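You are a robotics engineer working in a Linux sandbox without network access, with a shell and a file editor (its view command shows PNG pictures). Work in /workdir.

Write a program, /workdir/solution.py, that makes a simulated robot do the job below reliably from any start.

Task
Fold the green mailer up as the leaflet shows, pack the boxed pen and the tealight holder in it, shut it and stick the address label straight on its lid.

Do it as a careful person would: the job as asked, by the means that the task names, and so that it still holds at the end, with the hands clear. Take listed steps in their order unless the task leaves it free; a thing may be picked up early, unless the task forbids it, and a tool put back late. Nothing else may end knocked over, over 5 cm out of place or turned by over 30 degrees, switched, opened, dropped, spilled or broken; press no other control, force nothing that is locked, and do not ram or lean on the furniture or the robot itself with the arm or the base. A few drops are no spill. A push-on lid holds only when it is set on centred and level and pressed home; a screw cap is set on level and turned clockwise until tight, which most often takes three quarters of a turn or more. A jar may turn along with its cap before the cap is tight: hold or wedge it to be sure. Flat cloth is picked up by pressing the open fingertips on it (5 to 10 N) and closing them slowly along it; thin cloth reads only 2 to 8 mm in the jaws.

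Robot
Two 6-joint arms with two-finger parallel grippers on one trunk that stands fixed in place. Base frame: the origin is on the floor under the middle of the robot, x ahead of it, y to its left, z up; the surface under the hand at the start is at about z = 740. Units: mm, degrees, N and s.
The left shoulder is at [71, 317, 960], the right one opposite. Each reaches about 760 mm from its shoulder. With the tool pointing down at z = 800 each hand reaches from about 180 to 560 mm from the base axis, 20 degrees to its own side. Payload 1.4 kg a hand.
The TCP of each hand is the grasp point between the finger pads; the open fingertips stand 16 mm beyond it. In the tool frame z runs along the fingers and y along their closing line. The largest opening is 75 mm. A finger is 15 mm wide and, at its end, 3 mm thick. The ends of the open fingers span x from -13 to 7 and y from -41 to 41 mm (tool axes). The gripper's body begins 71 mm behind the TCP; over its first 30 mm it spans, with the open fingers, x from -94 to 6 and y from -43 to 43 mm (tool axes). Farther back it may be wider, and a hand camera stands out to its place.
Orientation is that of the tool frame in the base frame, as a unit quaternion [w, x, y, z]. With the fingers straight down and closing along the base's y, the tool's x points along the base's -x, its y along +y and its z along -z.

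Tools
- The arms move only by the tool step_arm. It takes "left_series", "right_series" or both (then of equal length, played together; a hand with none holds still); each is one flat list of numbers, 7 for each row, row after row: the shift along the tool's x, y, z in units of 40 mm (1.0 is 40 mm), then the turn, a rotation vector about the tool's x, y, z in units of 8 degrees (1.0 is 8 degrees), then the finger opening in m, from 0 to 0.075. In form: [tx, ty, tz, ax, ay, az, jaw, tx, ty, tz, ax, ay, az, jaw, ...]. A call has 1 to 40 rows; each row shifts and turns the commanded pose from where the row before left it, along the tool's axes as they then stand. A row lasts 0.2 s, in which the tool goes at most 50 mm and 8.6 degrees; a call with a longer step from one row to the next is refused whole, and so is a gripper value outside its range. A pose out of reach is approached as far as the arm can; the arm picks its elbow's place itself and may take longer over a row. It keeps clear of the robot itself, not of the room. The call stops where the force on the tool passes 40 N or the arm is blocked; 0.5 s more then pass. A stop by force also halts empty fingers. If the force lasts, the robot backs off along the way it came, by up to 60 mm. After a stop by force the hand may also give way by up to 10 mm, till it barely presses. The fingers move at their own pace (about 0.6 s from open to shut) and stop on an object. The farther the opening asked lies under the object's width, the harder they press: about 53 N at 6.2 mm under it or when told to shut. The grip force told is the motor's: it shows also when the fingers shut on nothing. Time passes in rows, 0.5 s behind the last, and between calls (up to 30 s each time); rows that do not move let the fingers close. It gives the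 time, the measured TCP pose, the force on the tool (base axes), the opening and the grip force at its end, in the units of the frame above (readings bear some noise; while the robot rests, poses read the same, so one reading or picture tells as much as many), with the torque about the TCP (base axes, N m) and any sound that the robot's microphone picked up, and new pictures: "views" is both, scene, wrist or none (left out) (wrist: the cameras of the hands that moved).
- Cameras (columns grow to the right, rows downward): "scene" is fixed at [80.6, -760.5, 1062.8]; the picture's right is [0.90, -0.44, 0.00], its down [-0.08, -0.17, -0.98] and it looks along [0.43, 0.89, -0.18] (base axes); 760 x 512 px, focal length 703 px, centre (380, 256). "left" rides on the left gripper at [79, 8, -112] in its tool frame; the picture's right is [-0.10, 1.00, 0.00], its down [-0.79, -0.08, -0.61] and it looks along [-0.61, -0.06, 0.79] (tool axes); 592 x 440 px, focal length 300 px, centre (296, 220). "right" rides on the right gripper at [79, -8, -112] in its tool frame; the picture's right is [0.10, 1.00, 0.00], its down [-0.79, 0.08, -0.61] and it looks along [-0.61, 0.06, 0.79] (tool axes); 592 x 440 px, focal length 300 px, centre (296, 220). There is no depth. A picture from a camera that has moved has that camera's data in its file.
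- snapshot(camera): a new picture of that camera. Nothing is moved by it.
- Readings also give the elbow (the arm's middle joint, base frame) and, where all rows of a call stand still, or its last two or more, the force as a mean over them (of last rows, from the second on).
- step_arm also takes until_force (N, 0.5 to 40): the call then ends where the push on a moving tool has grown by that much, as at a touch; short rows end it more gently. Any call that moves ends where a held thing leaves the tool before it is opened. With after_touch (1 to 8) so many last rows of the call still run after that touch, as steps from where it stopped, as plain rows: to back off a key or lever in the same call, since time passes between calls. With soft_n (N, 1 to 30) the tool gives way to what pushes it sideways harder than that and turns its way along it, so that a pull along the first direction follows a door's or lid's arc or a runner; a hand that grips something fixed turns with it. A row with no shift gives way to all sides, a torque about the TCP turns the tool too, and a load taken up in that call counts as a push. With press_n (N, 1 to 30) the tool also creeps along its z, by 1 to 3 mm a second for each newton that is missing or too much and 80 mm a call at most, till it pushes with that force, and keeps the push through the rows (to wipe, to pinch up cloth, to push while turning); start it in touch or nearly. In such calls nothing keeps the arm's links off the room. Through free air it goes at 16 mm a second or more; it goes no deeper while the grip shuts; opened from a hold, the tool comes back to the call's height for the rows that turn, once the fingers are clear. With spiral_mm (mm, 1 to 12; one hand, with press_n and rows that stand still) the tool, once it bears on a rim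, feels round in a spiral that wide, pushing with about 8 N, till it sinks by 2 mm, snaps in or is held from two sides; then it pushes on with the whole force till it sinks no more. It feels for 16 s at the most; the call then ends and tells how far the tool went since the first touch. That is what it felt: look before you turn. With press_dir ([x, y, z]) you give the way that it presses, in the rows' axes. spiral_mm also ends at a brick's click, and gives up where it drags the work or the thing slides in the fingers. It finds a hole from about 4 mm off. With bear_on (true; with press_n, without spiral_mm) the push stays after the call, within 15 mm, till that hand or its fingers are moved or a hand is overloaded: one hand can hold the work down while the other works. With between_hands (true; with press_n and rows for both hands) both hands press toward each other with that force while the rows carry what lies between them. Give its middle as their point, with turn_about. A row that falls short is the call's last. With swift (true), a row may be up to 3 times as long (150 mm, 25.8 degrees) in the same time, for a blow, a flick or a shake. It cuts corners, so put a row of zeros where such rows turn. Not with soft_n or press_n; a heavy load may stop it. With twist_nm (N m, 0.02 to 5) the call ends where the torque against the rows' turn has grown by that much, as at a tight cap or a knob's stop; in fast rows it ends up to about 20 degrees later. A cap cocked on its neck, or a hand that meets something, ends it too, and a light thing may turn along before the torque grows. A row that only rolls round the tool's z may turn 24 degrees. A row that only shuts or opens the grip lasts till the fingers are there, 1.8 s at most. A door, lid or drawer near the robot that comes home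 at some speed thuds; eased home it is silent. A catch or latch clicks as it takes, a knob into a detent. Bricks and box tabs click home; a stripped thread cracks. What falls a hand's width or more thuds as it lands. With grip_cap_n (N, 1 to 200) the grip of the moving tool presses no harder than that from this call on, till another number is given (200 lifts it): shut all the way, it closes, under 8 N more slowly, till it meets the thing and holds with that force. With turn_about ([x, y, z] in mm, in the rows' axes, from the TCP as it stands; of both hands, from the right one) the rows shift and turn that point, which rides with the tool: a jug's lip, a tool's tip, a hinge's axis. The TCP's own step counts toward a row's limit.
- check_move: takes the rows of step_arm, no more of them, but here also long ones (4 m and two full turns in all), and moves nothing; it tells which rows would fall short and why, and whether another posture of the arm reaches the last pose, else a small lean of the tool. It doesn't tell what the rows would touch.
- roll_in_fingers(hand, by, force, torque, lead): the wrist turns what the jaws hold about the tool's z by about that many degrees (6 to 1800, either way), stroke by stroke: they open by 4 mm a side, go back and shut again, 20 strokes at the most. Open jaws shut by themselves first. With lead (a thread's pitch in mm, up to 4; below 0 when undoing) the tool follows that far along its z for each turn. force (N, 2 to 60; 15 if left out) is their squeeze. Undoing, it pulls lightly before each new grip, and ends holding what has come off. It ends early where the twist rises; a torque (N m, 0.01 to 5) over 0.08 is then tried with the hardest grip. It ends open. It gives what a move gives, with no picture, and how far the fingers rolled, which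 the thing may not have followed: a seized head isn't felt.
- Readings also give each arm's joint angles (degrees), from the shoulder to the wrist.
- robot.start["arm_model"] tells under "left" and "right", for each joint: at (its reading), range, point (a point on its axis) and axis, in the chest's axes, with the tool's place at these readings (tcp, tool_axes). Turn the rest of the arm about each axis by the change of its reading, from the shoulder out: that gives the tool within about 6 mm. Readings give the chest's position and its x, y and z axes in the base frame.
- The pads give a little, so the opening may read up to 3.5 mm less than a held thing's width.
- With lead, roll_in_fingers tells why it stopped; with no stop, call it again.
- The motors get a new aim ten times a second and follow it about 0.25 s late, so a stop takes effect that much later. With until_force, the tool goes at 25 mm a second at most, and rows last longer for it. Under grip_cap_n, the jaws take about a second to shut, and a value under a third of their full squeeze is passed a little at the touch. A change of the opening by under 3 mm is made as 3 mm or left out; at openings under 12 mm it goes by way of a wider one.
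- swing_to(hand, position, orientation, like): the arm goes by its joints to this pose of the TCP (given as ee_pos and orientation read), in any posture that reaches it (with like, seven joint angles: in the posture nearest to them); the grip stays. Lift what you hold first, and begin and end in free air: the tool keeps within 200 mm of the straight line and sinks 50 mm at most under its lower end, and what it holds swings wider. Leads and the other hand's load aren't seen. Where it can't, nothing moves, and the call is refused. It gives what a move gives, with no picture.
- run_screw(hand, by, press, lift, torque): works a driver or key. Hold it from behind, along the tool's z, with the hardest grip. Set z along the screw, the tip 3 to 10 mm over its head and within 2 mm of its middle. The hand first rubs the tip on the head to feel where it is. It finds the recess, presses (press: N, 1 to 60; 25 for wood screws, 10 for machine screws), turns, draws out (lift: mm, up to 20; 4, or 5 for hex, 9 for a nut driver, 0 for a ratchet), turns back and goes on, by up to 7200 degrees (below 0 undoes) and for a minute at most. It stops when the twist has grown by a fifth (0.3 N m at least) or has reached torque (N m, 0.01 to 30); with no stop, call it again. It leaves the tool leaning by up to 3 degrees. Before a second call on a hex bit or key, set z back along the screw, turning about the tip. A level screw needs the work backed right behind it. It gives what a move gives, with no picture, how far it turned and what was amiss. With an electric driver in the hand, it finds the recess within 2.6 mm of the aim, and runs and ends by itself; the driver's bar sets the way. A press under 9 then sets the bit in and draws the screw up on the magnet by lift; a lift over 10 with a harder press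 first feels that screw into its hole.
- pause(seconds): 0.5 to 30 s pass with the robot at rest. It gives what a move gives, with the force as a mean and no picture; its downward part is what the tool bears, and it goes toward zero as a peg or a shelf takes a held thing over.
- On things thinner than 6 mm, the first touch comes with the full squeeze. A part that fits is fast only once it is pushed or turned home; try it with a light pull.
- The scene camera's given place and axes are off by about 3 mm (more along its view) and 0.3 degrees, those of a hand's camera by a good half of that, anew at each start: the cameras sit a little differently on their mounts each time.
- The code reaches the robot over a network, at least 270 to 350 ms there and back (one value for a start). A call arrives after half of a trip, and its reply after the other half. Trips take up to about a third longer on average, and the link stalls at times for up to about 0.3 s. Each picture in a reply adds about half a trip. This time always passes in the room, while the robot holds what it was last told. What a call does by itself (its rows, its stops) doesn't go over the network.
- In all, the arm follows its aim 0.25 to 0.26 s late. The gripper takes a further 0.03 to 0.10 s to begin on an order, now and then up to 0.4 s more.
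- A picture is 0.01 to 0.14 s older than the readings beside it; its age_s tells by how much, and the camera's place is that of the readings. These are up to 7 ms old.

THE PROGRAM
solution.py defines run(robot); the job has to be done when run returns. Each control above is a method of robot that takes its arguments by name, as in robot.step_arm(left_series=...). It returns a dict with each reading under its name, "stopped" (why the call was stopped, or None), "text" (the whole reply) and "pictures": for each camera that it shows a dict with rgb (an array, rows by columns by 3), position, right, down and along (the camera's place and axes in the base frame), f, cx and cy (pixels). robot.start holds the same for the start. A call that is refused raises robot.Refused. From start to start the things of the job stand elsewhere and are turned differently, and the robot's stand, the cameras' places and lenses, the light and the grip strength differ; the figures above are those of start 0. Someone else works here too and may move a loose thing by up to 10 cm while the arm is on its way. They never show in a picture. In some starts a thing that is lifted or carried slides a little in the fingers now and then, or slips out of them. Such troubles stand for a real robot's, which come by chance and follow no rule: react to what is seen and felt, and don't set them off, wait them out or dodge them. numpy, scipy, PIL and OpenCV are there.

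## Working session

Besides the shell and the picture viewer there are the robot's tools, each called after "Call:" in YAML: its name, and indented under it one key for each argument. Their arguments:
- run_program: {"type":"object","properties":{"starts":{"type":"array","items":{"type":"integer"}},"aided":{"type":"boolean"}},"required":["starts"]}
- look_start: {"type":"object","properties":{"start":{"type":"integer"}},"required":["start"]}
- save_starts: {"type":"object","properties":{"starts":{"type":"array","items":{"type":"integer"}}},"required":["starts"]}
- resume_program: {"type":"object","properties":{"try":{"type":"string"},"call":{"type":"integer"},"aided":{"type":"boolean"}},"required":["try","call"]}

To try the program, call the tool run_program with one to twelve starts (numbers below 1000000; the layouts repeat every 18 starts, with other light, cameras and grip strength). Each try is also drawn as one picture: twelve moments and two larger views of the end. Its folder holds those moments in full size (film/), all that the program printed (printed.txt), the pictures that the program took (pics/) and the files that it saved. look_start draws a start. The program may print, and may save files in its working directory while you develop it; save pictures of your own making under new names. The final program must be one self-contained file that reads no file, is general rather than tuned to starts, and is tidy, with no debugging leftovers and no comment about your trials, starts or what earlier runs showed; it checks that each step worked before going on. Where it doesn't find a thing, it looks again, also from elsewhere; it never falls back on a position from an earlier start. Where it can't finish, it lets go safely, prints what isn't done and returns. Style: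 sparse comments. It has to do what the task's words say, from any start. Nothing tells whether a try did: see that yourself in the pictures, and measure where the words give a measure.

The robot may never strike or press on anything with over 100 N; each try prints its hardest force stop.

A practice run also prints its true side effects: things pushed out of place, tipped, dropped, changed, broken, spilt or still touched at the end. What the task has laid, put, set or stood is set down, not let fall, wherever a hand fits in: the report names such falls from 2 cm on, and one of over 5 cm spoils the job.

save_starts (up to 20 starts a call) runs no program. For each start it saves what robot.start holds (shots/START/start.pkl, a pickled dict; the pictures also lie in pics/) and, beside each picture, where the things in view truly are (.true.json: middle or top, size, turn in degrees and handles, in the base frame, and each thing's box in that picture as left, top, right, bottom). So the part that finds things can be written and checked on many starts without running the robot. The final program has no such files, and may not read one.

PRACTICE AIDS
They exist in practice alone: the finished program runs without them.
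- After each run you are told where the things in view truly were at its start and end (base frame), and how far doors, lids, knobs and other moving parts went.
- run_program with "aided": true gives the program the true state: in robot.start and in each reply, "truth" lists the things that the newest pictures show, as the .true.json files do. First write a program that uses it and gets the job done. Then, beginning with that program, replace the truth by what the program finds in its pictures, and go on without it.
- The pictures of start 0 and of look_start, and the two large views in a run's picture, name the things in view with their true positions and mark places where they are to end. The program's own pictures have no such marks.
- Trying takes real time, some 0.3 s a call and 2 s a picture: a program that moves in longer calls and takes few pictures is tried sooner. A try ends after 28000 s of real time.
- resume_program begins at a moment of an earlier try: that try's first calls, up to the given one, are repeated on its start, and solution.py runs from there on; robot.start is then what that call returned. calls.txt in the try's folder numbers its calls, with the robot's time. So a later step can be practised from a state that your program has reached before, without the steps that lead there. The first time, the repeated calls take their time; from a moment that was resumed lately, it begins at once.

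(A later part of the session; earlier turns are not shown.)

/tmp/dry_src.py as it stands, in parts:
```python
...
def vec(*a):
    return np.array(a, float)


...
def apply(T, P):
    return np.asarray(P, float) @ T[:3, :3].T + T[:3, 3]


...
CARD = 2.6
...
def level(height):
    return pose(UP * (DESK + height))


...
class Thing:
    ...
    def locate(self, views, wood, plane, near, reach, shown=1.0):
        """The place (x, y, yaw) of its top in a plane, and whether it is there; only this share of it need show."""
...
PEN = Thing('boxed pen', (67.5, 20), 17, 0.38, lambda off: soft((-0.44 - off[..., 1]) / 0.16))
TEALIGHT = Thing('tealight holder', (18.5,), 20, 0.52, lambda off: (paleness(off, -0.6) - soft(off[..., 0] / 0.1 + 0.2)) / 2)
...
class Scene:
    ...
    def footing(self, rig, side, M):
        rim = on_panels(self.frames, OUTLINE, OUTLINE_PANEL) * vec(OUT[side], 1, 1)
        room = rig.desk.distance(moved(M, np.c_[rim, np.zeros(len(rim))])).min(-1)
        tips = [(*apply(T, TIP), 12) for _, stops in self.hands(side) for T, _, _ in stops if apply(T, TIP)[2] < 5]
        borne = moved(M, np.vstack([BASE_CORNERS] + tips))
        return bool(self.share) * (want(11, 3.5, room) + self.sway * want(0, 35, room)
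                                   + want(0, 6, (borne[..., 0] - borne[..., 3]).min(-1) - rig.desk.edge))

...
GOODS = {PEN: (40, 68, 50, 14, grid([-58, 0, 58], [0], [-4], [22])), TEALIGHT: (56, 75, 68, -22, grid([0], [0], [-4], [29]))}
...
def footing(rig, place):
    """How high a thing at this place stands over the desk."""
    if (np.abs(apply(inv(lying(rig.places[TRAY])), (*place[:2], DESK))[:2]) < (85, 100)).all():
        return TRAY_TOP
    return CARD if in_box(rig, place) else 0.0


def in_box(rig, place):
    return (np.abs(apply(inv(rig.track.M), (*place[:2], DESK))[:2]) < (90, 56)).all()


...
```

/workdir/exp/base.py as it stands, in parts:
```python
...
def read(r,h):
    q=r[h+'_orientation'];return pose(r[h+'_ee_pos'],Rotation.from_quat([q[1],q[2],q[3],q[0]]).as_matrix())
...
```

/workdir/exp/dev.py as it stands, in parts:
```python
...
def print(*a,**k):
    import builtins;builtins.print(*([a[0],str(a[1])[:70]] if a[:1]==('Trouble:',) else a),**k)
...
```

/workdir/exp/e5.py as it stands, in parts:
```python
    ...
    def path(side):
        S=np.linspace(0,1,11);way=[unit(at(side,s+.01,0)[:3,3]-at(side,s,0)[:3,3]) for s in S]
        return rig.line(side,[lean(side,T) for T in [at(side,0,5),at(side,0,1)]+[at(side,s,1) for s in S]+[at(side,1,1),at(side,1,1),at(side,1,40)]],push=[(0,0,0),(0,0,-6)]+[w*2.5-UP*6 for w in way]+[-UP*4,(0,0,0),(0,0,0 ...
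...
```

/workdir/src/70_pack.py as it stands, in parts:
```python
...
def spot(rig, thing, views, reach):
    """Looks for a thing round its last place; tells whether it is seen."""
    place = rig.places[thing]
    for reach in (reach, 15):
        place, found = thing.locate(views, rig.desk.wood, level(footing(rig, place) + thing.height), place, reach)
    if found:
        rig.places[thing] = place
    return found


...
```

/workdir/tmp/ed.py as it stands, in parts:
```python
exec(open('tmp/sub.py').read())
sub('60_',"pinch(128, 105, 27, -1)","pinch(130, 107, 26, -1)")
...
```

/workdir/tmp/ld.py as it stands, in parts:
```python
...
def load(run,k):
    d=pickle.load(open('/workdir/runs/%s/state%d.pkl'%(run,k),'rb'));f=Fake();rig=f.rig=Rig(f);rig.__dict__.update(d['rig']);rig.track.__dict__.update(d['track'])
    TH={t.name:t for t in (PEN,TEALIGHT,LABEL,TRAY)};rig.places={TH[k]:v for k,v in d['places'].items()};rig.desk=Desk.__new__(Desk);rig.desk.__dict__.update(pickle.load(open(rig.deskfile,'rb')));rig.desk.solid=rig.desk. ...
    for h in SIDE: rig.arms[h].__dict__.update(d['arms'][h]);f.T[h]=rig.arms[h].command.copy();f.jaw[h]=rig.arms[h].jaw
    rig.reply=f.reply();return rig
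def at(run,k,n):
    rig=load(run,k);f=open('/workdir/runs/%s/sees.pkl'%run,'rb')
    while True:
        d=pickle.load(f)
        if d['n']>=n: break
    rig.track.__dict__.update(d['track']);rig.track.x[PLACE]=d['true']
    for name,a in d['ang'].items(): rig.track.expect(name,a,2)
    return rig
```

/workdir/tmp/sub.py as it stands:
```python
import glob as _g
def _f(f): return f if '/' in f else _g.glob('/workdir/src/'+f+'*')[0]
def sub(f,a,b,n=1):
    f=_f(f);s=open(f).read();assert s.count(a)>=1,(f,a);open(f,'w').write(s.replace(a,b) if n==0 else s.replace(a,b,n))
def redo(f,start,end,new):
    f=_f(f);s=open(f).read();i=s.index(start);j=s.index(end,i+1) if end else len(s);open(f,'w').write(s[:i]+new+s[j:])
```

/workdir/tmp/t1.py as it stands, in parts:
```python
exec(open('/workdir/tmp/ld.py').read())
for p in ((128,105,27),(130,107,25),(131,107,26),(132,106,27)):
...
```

View /tmp/m.png

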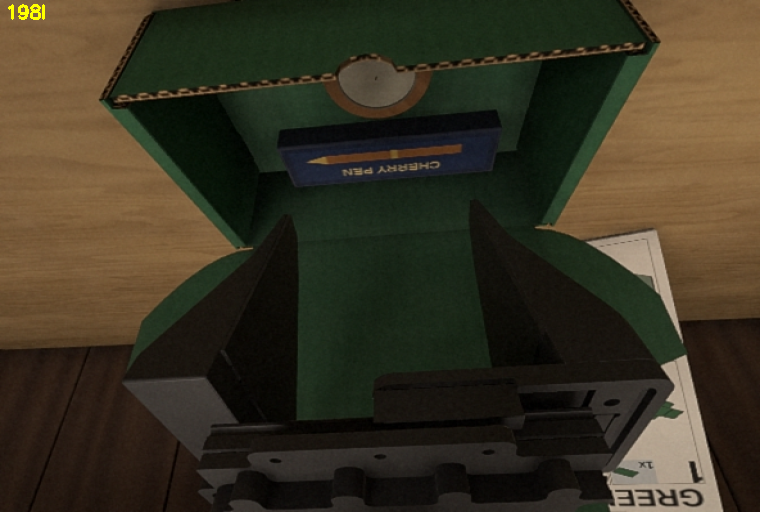

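```bash
cd /workdir && cat tmp/ld.py; cat > tmp/teas.py <<'E'
exec(open('tmp/ld.py').read())
import glob
for d in sorted(glob.glob('runs/10[35]_start*')):
    run=os.path.basename(d)
    S=[]
    f=open(d+'/sees.pkl','rb')
    while True:
        try: S.append(pickle.load(f))
        except EOFError: break
    ks=[s['n'] for s in S if s['where'].startswith('pack:')]
    out=[]
    for n in ks:
        try:
            rig=at(run,5,n)
        except Exception as e: out.append(repr(e)[:30]);continue
        views=[v for v in rig.views() if v.name=='left']
        for thing in (PEN,TEALIGHT):
            near=vec(*apply(rig.track.M,(0,GOODS[thing][3],0))[:2],0)
            lo,hi=0,3
            for _ in range(6):
                m=(lo+hi)/2
                p,f=thing.locate(views,rig.desk.wood,level(CARD+thing.height),near,70,m)
                lo,hi=(m,hi) if f else (lo,m)
            out.append('%s %.2f %s'%(thing.name[:3],lo,in_box(rig,p)))
        out.append('|')
    print(run,*out,flush=True)
E
timeout 560 python3 tmp/teas.py
```

```text
import sys
ARGS=sys.argv[1:];sys.argv=['x']
exec(open('/workdir/dry.py').read().split("if __name"+"__")[0])
np.set_printoptions(precision=1)
def load(run,k):
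    d=pickle.load(open('/workdir/runs/%s/state%d.pkl'%(run,k),'rb'));f=Fake();rig=f.rig=Rig(f);rig.__dict__.update(d['rig']);rig.track.__dict__.update(d['track'])
    TH={t.name:t for t in (PEN,TEALIGHT,LABEL,TRAY)};rig.places={TH[k]:v for k,v in d['places'].items()};rig.desk=Desk.__new__(Desk);rig.desk.__dict__.update(pickle.load(open(rig.deskfile,'rb')));rig.desk.solid=rig.desk.field<-5
    for h in SIDE: rig.arms[h].__dict__.update(d['arms'][h]);f.T[h]=rig.arms[h].command.copy();f.jaw[h]=rig.arms[h].jaw
    rig.reply=f.reply();return rig
def at(run,k,n):
    rig=load(run,k);f=open('/workdir/runs/%s/sees.pkl'%run,'rb')
    while True:
        d=pickle.load(f)
        if d['n']>=n: break
    rig.track.__dict__.update(d['track']);rig.track.x[PLACE]=d['true']
    for name,a in d['ang'].items(): rig.track.expect(name,a,2)
    return rigTraceback (most recent call last):
  File "/workdir/tmp/teas.py", line 22, in <module>
    p,f=thing.locate(views,rig.desk.wood,level(CARD+thing.height),near,70,m)
        ~~~~~~~~~~~~^^^^^^^^^^^^^^^^^^^^^^^^^^^^^^^^^^^^^^^^^^^^^^^^^^^^^^^^
  File "/tmp/dry_src.py", line 846, in locate
    plan, best = plan_view(views, images, apply(plane, P)), 0.0
                 ~~~~~~~~~^^^^^^^^^^^^^^^^^^^^^^^^^^^^^^^^
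  File "/tmp/dry_src.py", line 821, in plan_view
    return np.float32(total / count).reshape(int(len(P) ** 0.5), -1)
           ~~~~~~~~~~~~~~~~~~~~~~~~~~~~~~~~~^^^^^^^^^^^^^^^^^^^^^^^^
ValueError: cannot reshape array of size 1 into shape (108,newaxis)
```

```bash
cd /workdir && cat > tmp/teas.py <<'E'
exec(open('tmp/ld.py').read())
import glob
for d in sorted(glob.glob('runs/10[35]_start*')):
    run=os.path.basename(d)
    S=[]
    f=open(d+'/sees.pkl','rb')
    while True:
        try: S.append(pickle.load(f))
        except EOFError: break
    out=[]
    for s in [s for s in S if s['where'].startswith('pack:')]:
        rig=at(run,5,s['n'])
        r=dict(s['reply']);r['pictures']={c:{**p,'rgb':cv2.imdecode(p['rgb'],1)} for c,p in r['pictures'].items()};rig.reply=r
        views=[v for v in rig.views() if v.name=='left']
        for thing in (PEN,TEALIGHT):
            near=vec(*apply(rig.track.M,(0,GOODS[thing][3],0))[:2],0)
            lo,hi=0,3
            for _ in range(6):
                m=(lo+hi)/2
                p,f=thing.locate(views,rig.desk.wood,level(CARD+thing.height),near,70,m)
                lo,hi=(m,hi) if f else (lo,m)
            out.append('%s %.2f %s'%(thing.name[:3],lo,'in' if in_box(rig,p) else 'out'))
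        out.append('|')
    print(run,*out,flush=True)
E
timeout 560 python3 tmp/teas.py
```

```text
Traceback (most recent call last):
  File "/workdir/tmp/teas.py", line 20, in <module>
    p,f=thing.locate(views,rig.desk.wood,level(CARD+thing.height),near,70,m)
        ~~~~~~~~~~~~^^^^^^^^^^^^^^^^^^^^^^^^^^^^^^^^^^^^^^^^^^^^^^^^^^^^^^^^
  File "/tmp/dry_src.py", line 846, in locate
    plan, best = plan_view(views, images, apply(plane, P)), 0.0
                 ~~~~~~~~~^^^^^^^^^^^^^^^^^^^^^^^^^^^^^^^^
  File "/tmp/dry_src.py", line 821, in plan_view
    return np.float32(total / count).reshape(int(len(P) ** 0.5), -1)
           ~~~~~~~~~~~~~~~~~~~~~~~~~~~~~~~~~^^^^^^^^^^^^^^^^^^^^^^^^
ValueError: cannot reshape array of size 1 into shape (108,newaxis)
```

```bash
cd /workdir && cat tmp/pic.py; python3 - <<'E'
import pickle
f=open('/workdir/runs/103_start126/sees.pkl','rb')
while True:
    try: s=pickle.load(f)
    except EOFError: break
    if s['where'].startswith('pack'): print(s['n'],s['where'],list(s['reply']['pictures']))
E
```

```text
import pickle,sys,cv2,numpy as np
run=sys.argv[1];want=[a.split(':') for a in sys.argv[3:]];sc=float(sys.argv[2]);f=open('/workdir/runs/%s/sees.pkl'%run,'rb');D={}
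while True:
    try: d=pickle.load(f)
    except EOFError: break
    D.setdefault(d['n'],d)
ims=[]
for n,c in want:
    P=D[int(n)]['reply']['pictures'];c=[k for k in P if k[0]==c][0];im=cv2.imdecode(P[c]['rgb'],1)[...,::-1].copy();im=cv2.resize(im,(int(760*sc),int(512*sc)),interpolation=cv2.INTER_AREA);cv2.putText(im,n+c[0],(5,18),0,.6,(0,255,255),2);ims.append(im)
while len(ims)%2 and len(ims)>1: ims.append(ims[0]*0)
cv2.imwrite('/tmp/m.png',np.vstack([np.hstack(ims[i:i+2]) for i in range(0,len(ims),2)]))
185 pack:2036 ['scene', 'left']
198 pack:2036 ['scene', 'left']
```

```bash
cd /workdir && grep -n "views\|^see\|def see" dry.py | head; sed -i 's/^exec(open(.tmp\/ld.py.).read())$/exec(open("tmp\/ld.py").read().replace("exec(open(\x27\/workdir\/dry.py\x27).read()","exec(open(\x27\/workdir\/dry.py\x27).read().replace(\x27Rig.views=\x27,\x27Rig.views_=\x27)"))/' tmp/teas.py; head -2 tmp/teas.py; timeout 560 python3 tmp/teas.py
```

```text
36:def see(rig,folds=None,*a,**k):
38:spot=lambda *a:True;in_hand=lambda rig,g:g;Hand.check_hold=lambda *a:None;Rig.views=lambda s:[];Rig.snap=lambda s,*a:[];Rig.settle=lambda *a:None
exec(open("tmp/ld.py").read().replace("exec(open('/workdir/dry.py').read()","exec(open('/workdir/dry.py').read().replace('Rig.views=','Rig.views_=')"))
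import glob
103_start126 box 1.92 in tea 0.47 in | box 2.02 in tea 1.31 in |
103_start127 box 1.78 in tea 0.52 in | box 1.97 in tea 1.17 in |
103_start131 box 1.83 in tea 0.52 in | box 1.88 in tea 1.17 in |
103_start133 box 1.73 in tea 0.52 in | box 1.92 in tea 1.31 in |
103_start134 box 1.78 in tea 0.52 in | box 2.02 in tea 0.98 in |
103_start136 box 1.73 in tea 0.52 in | box 1.97 in tea 1.12 in |
103_start137 box 1.78 in tea 0.47 in | box 1.83 in tea 1.22 in |
103_start138 box 1.78 in tea 0.47 in | box 1.97 in tea 1.08 in |
103_start139 box 1.78 in tea 0.47 in | box 2.06 in tea 1.08 in |
103_start140 box 1.78 in tea 0.52 in | box 1.97 in tea 1.17 in |
103_start141 box 1.78 in tea 0.47 in | box 2.06 in tea 1.31 in |
103_start142
105_start198 box 1.73 in tea 0.47 in | box 2.06 in tea 1.22 in |
105_start199 box 1.73 in tea 0.52 in | box 1.92 in tea 1.17 in |
105_start200 box 1.78 in tea 0.42 in | box 2.06 in tea 1.17 in |
105_start201 box 1.73 in tea 0.47 out | box 1.83 in tea 1.08 in |
105_start202 box 1.73 in tea 0.47 out | box 1.73 in tea 0.94 in | box 1.83 in tea 1.08 in |
105_start203 box 1.78 in tea 0.47 in | box 1.97 in tea 1.27 in |
105_start204 box 1.73 in tea 0.52 in | box 2.11 in tea 1.17 in |
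105_start205 box 1.83 in tea 0.47 in | box 2.02 in tea 1.36 in |
105_start206 box 1.73 in tea 0.47 in | box 1.97 in tea 1.08 in |
105_start208 box 1.78 in tea 0.52 in | box 1.92 in tea 1.22 in |
105_start213 box 1.83 in tea 0.47 in | box 2.02 in tea 1.27 in |
105_start214 box 1.78 in tea 0.47 in | box 1.97 in tea 1.17 in |
```

```bash
cd /workdir && python3 - <<'E'
exec(open('tmp/sub.py').read())
sub('70_',"""        place, found = thing.locate(views, rig.desk.wood, level(footing(rig, place) + thing.height), place, reach)
""","""        plane, shown = level(footing(rig, place) + thing.height), 0.75 if in_box(rig, place) else 1
        place, found = thing.locate(views, rig.desk.wood, plane, place, reach, shown)
""")
E
cat src/80_label.py; for d in runs/10[2-5]_start*; do echo "$(basename $d) $(grep -E 'lab\(' $d/trace.txt | tail -1 | grep -oE 'lab\(.*')  $(grep grasp $d/trace.txt | tail -1 | cut -c1-110)"; done
```

```text
# ---------------------------------------------------------------- the label
# Label frame: u to the right of its text, v to the top. A grasp is (u, v) of the fingertips and their heading, left of v.

LABEL_SPOT = pose((19, 0, 69.5))
LOOKOUT = touch((24, 20, 190), stance(-55, 16, -4)), 0, FREE
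LAYING, DROOP = 32, 8


def heading(angle):
    return vec(-sind(angle), cosd(angle), 0)


def slanting(angle, slope):
    z, x = heading(angle) * cosd(slope) - UP * sind(slope), heading(angle + 90)
    return np.c_[x, np.cross(z, x), z]


def laying(grasp, z, ahead=0.5, jaw=0.0):
    """The label's far corner touches first and stays, while the hand sinks."""
    tips, way = vec(*grasp[:2], 0), heading(grasp[2])
    length = vec(32, 43, 0) @ np.abs(way) - tips @ way
    ahead += length - np.sqrt(length ** 2 - min(z, length * sind(LAYING + DROOP)) ** 2)
    return LABEL_SPOT @ touch(tips + z * UP + ahead * way, slanting(grasp[2], LAYING)), jaw, FREE


def pinning(grasp):
    """Two stops at which the left hand holds the label down."""
    points = ramp(grasp[2], [(15, -5, 32, 0, 14), (70, -17, 28, -13, 8), (115, -23, -28, -21, -8)])
    return [(touch(apply(LABEL_SPOT, (u, v, 0)) * vec(-1, 1, 1), stance(-55, 14, -6)), 0, FREE) for u, v in (points[:2], points[2:])]


def dab(T):
    return [(shifted(T, UP * z), 0, -down * UP) for z, down in ((12, 0), (6, 0), (3, 0), (1, 3), (1, 6), (3, 1), (12, 0))]


def corner_grasp(angle, slope, depth):
    """The deeper the lower finger dips beside the feeder, the farther from it it has to stay."""
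    return vec(31, -29.5 - 0.82 * depth, angle) + depth * heading(angle)


def feeder_way(rig, slant):
    """The lower finger goes under the label's free corner and lifts it: hover, way in, pinch, way up."""
    (angle, slope, depth), R = slant, slanting(*slant[:2])
    F, pinched = lying(rig.places[LABEL], DESK + FEEDER_TOP), corner_grasp(*slant) * vec(1, 1, 0)
    under = pinched + depth * (R[:, 2] - heading(angle))
    wide, before = (depth * sind(slope) + 9) / cosd(slope), under - 22 * heading(min(angle, 90))
    points = [before + UP * 45, before, under] + [pinched + ahead * heading(angle) + z * UP for ahead, z in ((0, 3), (3, 15), (8, 38), (10, 93))]
    return [(F @ touch(point, R, 0, -jaw / 2), jaw, FREE) for point, jaw in zip(points, [wide] * 3 + [0] * 4)]


def plan_label(rig, berth=0.0):
    """The heading, slope and depth at which the right hand best takes the label and lays it on the lid."""
    def cost(slant):
        T, grasp = np.array([stop[0] for stop in feeder_way(rig, slant)])[[0, 1, 2, 6]], corner_grasp(*slant)
        joints, margins = zip(*(joints_for('right', P, rig.track.error('right')) for P in T))
        read = arm_parts('right', np.array([chain('right', q)[0] for q in joints]), 35)
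        balls = joined(read[:-1])
        body = min((block_distance(PLINTH, balls[..., :3]) - balls[..., 3]).min(), own_gap(read).min())
        room = rig.desk.distance(joined(arm_parts('right', T, 35)[2:-1])).min()
        at_box = Scene([laying(grasp + (0, 0, off), *at) for off in (-9, 9) for at in ((75,), (7, -40))], [LOOKOUT], **SHUT_BOX)
        oddness = np.abs(slant - (55, 45, 15)) @ (1 / 50, 1 / 10, 1 / 3) + want(slant[0], 7, 95)
        return want(12, 5, min(margins)) + want(12 + berth, 5, body) + want(5, 5, room) + at_box.cramped(rig, 'right') + oddness

    return min(grid(np.arange(22.5, 106, 7.5), [45, 50, 56, 62], [15, 9]), key=cost)


def on_feeder(rig, reach):
    before = rig.places[LABEL]
    place, found = LABEL.locate(rig.views(), rig.desk.wood, level(FEEDER_TOP), before, reach)
    if found:
        rig.places[LABEL] = vec(*place[:2], before[2] + (place[2] - before[2] + 90) % 180 - 90)
        enter(rig.desk, rig.places)
    return found


def find_label(rig):
    rig.travel('right', natural('right', vec(*np.maximum(rig.places[LABEL][:2], (330, -500)), 980), 5), 75, views='both')
    return on_feeder(rig, 200)


def take_label(rig):
    """Pinches the label's free corner and peels it off the feeder."""
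    berth = 0
    for _ in range(7):
        before, slant = rig.places[LABEL], plan_label(rig, berth)
        rig.travel('right', *feeder_way(rig, slant)[0][:2], views='both')
        if not on_feeder(rig, 130):
            find_label(rig)
        elif np.linalg.norm(rig.places[LABEL] - before) < 12:
            way = feeder_way(rig, slant)
            try:
                rig.move('right', way[1:2])
                rig.settle('right')
                rig.move('right', way[2:3], 5)
            except FellShort:
                berth += 6
                rig.move('right', way[1::-1])
                continue
            rig.slant = slant
            rig.move('right', way[3:4] * 3 + way[4:], 4, views='wrist')
            if not on_feeder(rig, 30):
                rig.arms['right'].load = [grid([-50, 0], [0], [30, 60], [22])]
                return
            rig.slant = None
    raise Failed('the label could not be taken from its feeder')


def return_label(rig):
    """Lays a label that is still in the hand back on its feeder."""
    way = feeder_way(rig, rig.slant)
    rig.travel('right', way[-1][0], 0, pace=0.6)
    rig.slant, rig.arms['right'].load = None, []
    rig.move('right', way[::-1], 5)


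def in_hand(rig, grasp):
    """Measures how the label lies between the fingers."""
    T = rig.tool('right') @ pose(TIP)
    across, ahead = -T[:3, 0], cosd(DROOP) * T[:3, 2] - sind(DROOP) * T[:3, 1] * np.sign(T[2, 1])
    plane = pose(T[:3, 3], np.c_[across, ahead, np.cross(across, ahead)])
    place, found = LABEL.locate([view for view in rig.snap('left') if view.name == 'left'], rig.desk.wood, plane,
                                rz(-grasp[2]) @ -vec(*grasp[:2], 0), 30, 0.6)
    if not found:
        raise Failed('the label is not seen in the hand')
    angle = grasp[2] + (90 - place[2] - grasp[2]) % 180 - 90
    return vec(*(rz(angle) @ -vec(*place[:2], 0))[:2], angle)


def stick_label(rig):
    right, left = Hand(rig, 'right'), Hand(rig, 'left')
    if rig.slant is None:
        rig.park('left')
        take_label(rig)
    grasp = corner_grasp(*rig.slant)
    right.travel(laying(grasp, 75), pace=0.6)
    approach(left, LOOKOUT)
    for _ in range(2):
        right.move([laying(grasp, 65)])
        rig.settle('right')
        grasp = in_hand(rig, grasp)
    right.move([laying(grasp, 60)])
    rig.settle('right')
    rig.slant, rig.arms['right'].load = None, []
    right.move([laying(grasp, z) for z in (50, 45, 38, 32, 26, 20, 14, 8)], 5)
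    first, second = pinning(grasp)
    left.travel(raised(first, 35, 0))
    left.move(dab(first[0]) + dab(second[0])[:-2], 8)
    right.move([raised(laying(grasp, 7, ahead), 5, 14) for ahead in (0.5, 0.5, 0.5, -8, -16, -28, -40)], 4)
    left.move([second, raised(second, 35, 0)])
    rig.park('right')


def on_the_lid(rig):
    """The label's place on the lid, if it is there."""
    approach(Hand(rig, 'left'), raised(LOOKOUT, -20, 60))
    return LABEL.locate([view for view in rig.views() if view.name == 'left'], rig.desk.wood,
                        rig.track.M @ LABEL_SPOT, (0, 0), 50)


def label(rig):
    place, found = on_the_lid(rig) if rig.slant is None and rig.labelling else (None, False)
    if not found:
        rig.labelling = True
        stick_label(rig)
        place, found = on_the_lid(rig)
    if not found:
        raise Failed('the label is not on the lid')
    askew = (place[2] + 90) % 180 - 90
    points = apply(rig.track.M @ LABEL_SPOT @ lying((*place[:2], askew), 0), grid([-23, 0, 23], [35, 12, -12, -35], [0]))
    rig.travel('left', natural('left', points[0] + UP * 30, 16, 70), 0)
    for row in points.reshape(3, 4, 3):
        rig.move('left', [stop for point in row for stop in dab(natural('left', point, 16, 70))], 10)
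    rig.move('left', [(natural('left', points[5] + UP * 120, 16, 70), 0, FREE)], 25)
    if abs(askew) > 6:
        print(f'Not done well: the label is {abs(askew):.0f} degrees askew')
102_start109 lab(21,-2,70 y2 t2)     grasp [ 21.5 -39.6 100. ] [ 21.3 -39.3  99.5] [97.5 56.  15. ]
102_start110 lab(17,-2,70 y-3 t2)     grasp [ 22.9 -30.1  44.5] [ 21.8 -30.5  44.5] [52.5 45.  15. ]
102_start111 lab(21,-4,70 y-1 t2)     grasp [ 22.3 -34.8  55. ] [ 21.6 -35.1  55.5] [60. 45. 15.]
102_start112 lab(20,0,70 y-3 t2)     grasp [ 20.3 -30.   40.5] [ 19.5 -30.1  41. ] [52.5 50.  15. ]
102_start113   
102_start114 lab(19,-4,70 y-1 t2)     grasp [ 23.9 -32.3  24. ] [ 23.9 -31.8  23.5] [30. 45. 15.]
102_start115 lab(21,1,70 y2 t2)     grasp [ 15.2 -33.   61.5] [ 14.7 -33.   61.5] [67.5 50.  15. ]
102_start116 lab(21,2,70 y4 t2)     grasp [ 25.6 -34.9 104. ] [ 25.9 -35.1 104. ] [97.5 62.   9. ]
102_start117 lab(19,-5,70 y-2 t2)     grasp [ 23.1 -37.   36.5] [ 22.6 -36.7  36.5] [45. 45. 15.]
102_start118 lab(19,3,70 y3 t2)     grasp [ 28.6 -39.1 124. ] [ 28.9 -38.3 123.5] [105.  62.   9.]
102_start121 lab(21,0,70 y0 t2)     grasp [ 14.7 -36.4  77.5] [ 15.2 -36.6  78. ] [82.5 62.  15. ]
102_start125 lab(19,0,70 y-2 t2)     grasp [ 19.2 -29.8  45.5] [ 17.6 -30.7  45.5] [52.5 45.  15. ]
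103_start126 lab(19,-4,70 y-3 t2)     grasp [ 22.3 -33.8  44.5] [ 20.2 -35.2  44.5] [52.5 45.  15. ]
103_start127 lab(16,1,70 y3 t2)     grasp [ 23.  -43.  115.5] [ 23.6 -43.9 114.5] [97.5 56.  15. ]
103_start131 lab(20,-1,70 y-2 t2)     grasp [ 22.3 -28.3  36.5] [ 22.3 -26.7  36. ] [45. 45. 15.]
103_start133 lab(19,-2,70 y-3 t2)     grasp [ 17.1 -34.2  52. ] [ 17.1 -34.6  52. ] [60. 45. 15.]
103_start134 lab(22,2,70 y4 t2)     grasp [ 30.  -31.1 109.5] [ 29.4 -31.8 109. ] [97.5 62.   9. ]
103_start136 lab(18,2,70 y3 t2)     grasp [ 29.3 -39.6 122.5] [ 27.5 -39.3 121.5] [105.  62.   9.]
103_start137 lab(20,0,70 y2 t2)     grasp [ 16.7 -39.9  99. ] [ 17.6 -39.3  99. ] [90. 62. 15.]
103_start138 lab(20,3,70 y3 t2)     grasp [ 11.7 -36.1  84. ] [ 11.2 -36.3  84. ] [82.5 62.  15. ]
103_start139 lab(20,2,70 y3 t2)     grasp [ 13.5 -41.8  91.5] [ 12.7 -42.2  91. ] [82.5 62.  15. ]
103_start140 lab(21,0,70 y0 t2)     grasp [ 29.3 -24.7  18.5] [ 29.4 -24.4  18. ] [22.5 45.  15. ]
103_start141 lab(21,0,70 y3 t2)     grasp [ 14.2 -41.4  93.5] [ 15.9 -40.   93.5] [82.5 50.  15. ]
103_start142   
104_start142 lab(18,-3,70 y-3 t2)     grasp [ 23.5 -33.2  40. ] [ 22.2 -33.6  39.5] [52.5 50.  15. ]
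105_start198 lab(19,-3,70 y-3 t2)     grasp [ 20.8 -31.5  46.5] [ 17.7 -35.1  46.5] [52.5 45.  15. ]
105_start199 lab(19,3,70 y2 t2)     grasp [ 23.8 -39.4 105. ] [ 25.5 -39.2 105. ] [97.5 56.  15. ]
105_start200 lab(19,-2,70 y-2 t2)     grasp [ 22.9 -31.2  44.5] [ 22.4 -31.   44.5] [52.5 45.  15. ]
105_start201 lab(20,-2,70 y-2 t2)     grasp [ 20.7 -37.6  58. ] [ 20.1 -37.6  58. ] [60. 45. 15.]
105_start202 lab(19,0,70 y-3 t2)     grasp [ 19.7 -35.3  48. ] [ 19.4 -35.8  47.5] [52.5 50.  15. ]
105_start203 lab(17,-6,70 y-1 t2)     grasp [ 21.1 -34.9  38. ] [ 20.4 -35.7  38. ] [45. 45. 15.]
105_start204 lab(17,-2,70 y2 t2)     grasp [ 30.  -25.5  18. ] [ 27.7 -27.9  18.5] [22.5 45.  15. ]
105_start205 lab(22,-5,70 y4 t2)     grasp [ 14.4 -34.8  70. ] [ 13.4 -34.5  70.5] [67.5 50.  15. ]
105_start206 lab(19,-2,70 y3 t2)     grasp [ 25.  -34.5 101. ] [ 26.  -34.5 101. ] [97.5 62.   9. ]
105_start208 lab(19,2,70 y3 t2)     grasp [ 28.7 -37.7 119.5] [ 28.  -37.6 118.5] [105.  62.   9.]
105_start213 lab(20,-1,70 y2 t2)     grasp [ 17.4 -36.7  86. ] [ 19.2 -37.1  86. ] [82.5 50.  15. ]
105_start214 lab(20,-1,70 y-2 t2)     grasp [ 17.5 -29.3  50. ] [ 17.  -29.2  50. ] [60. 50. 15.]
```

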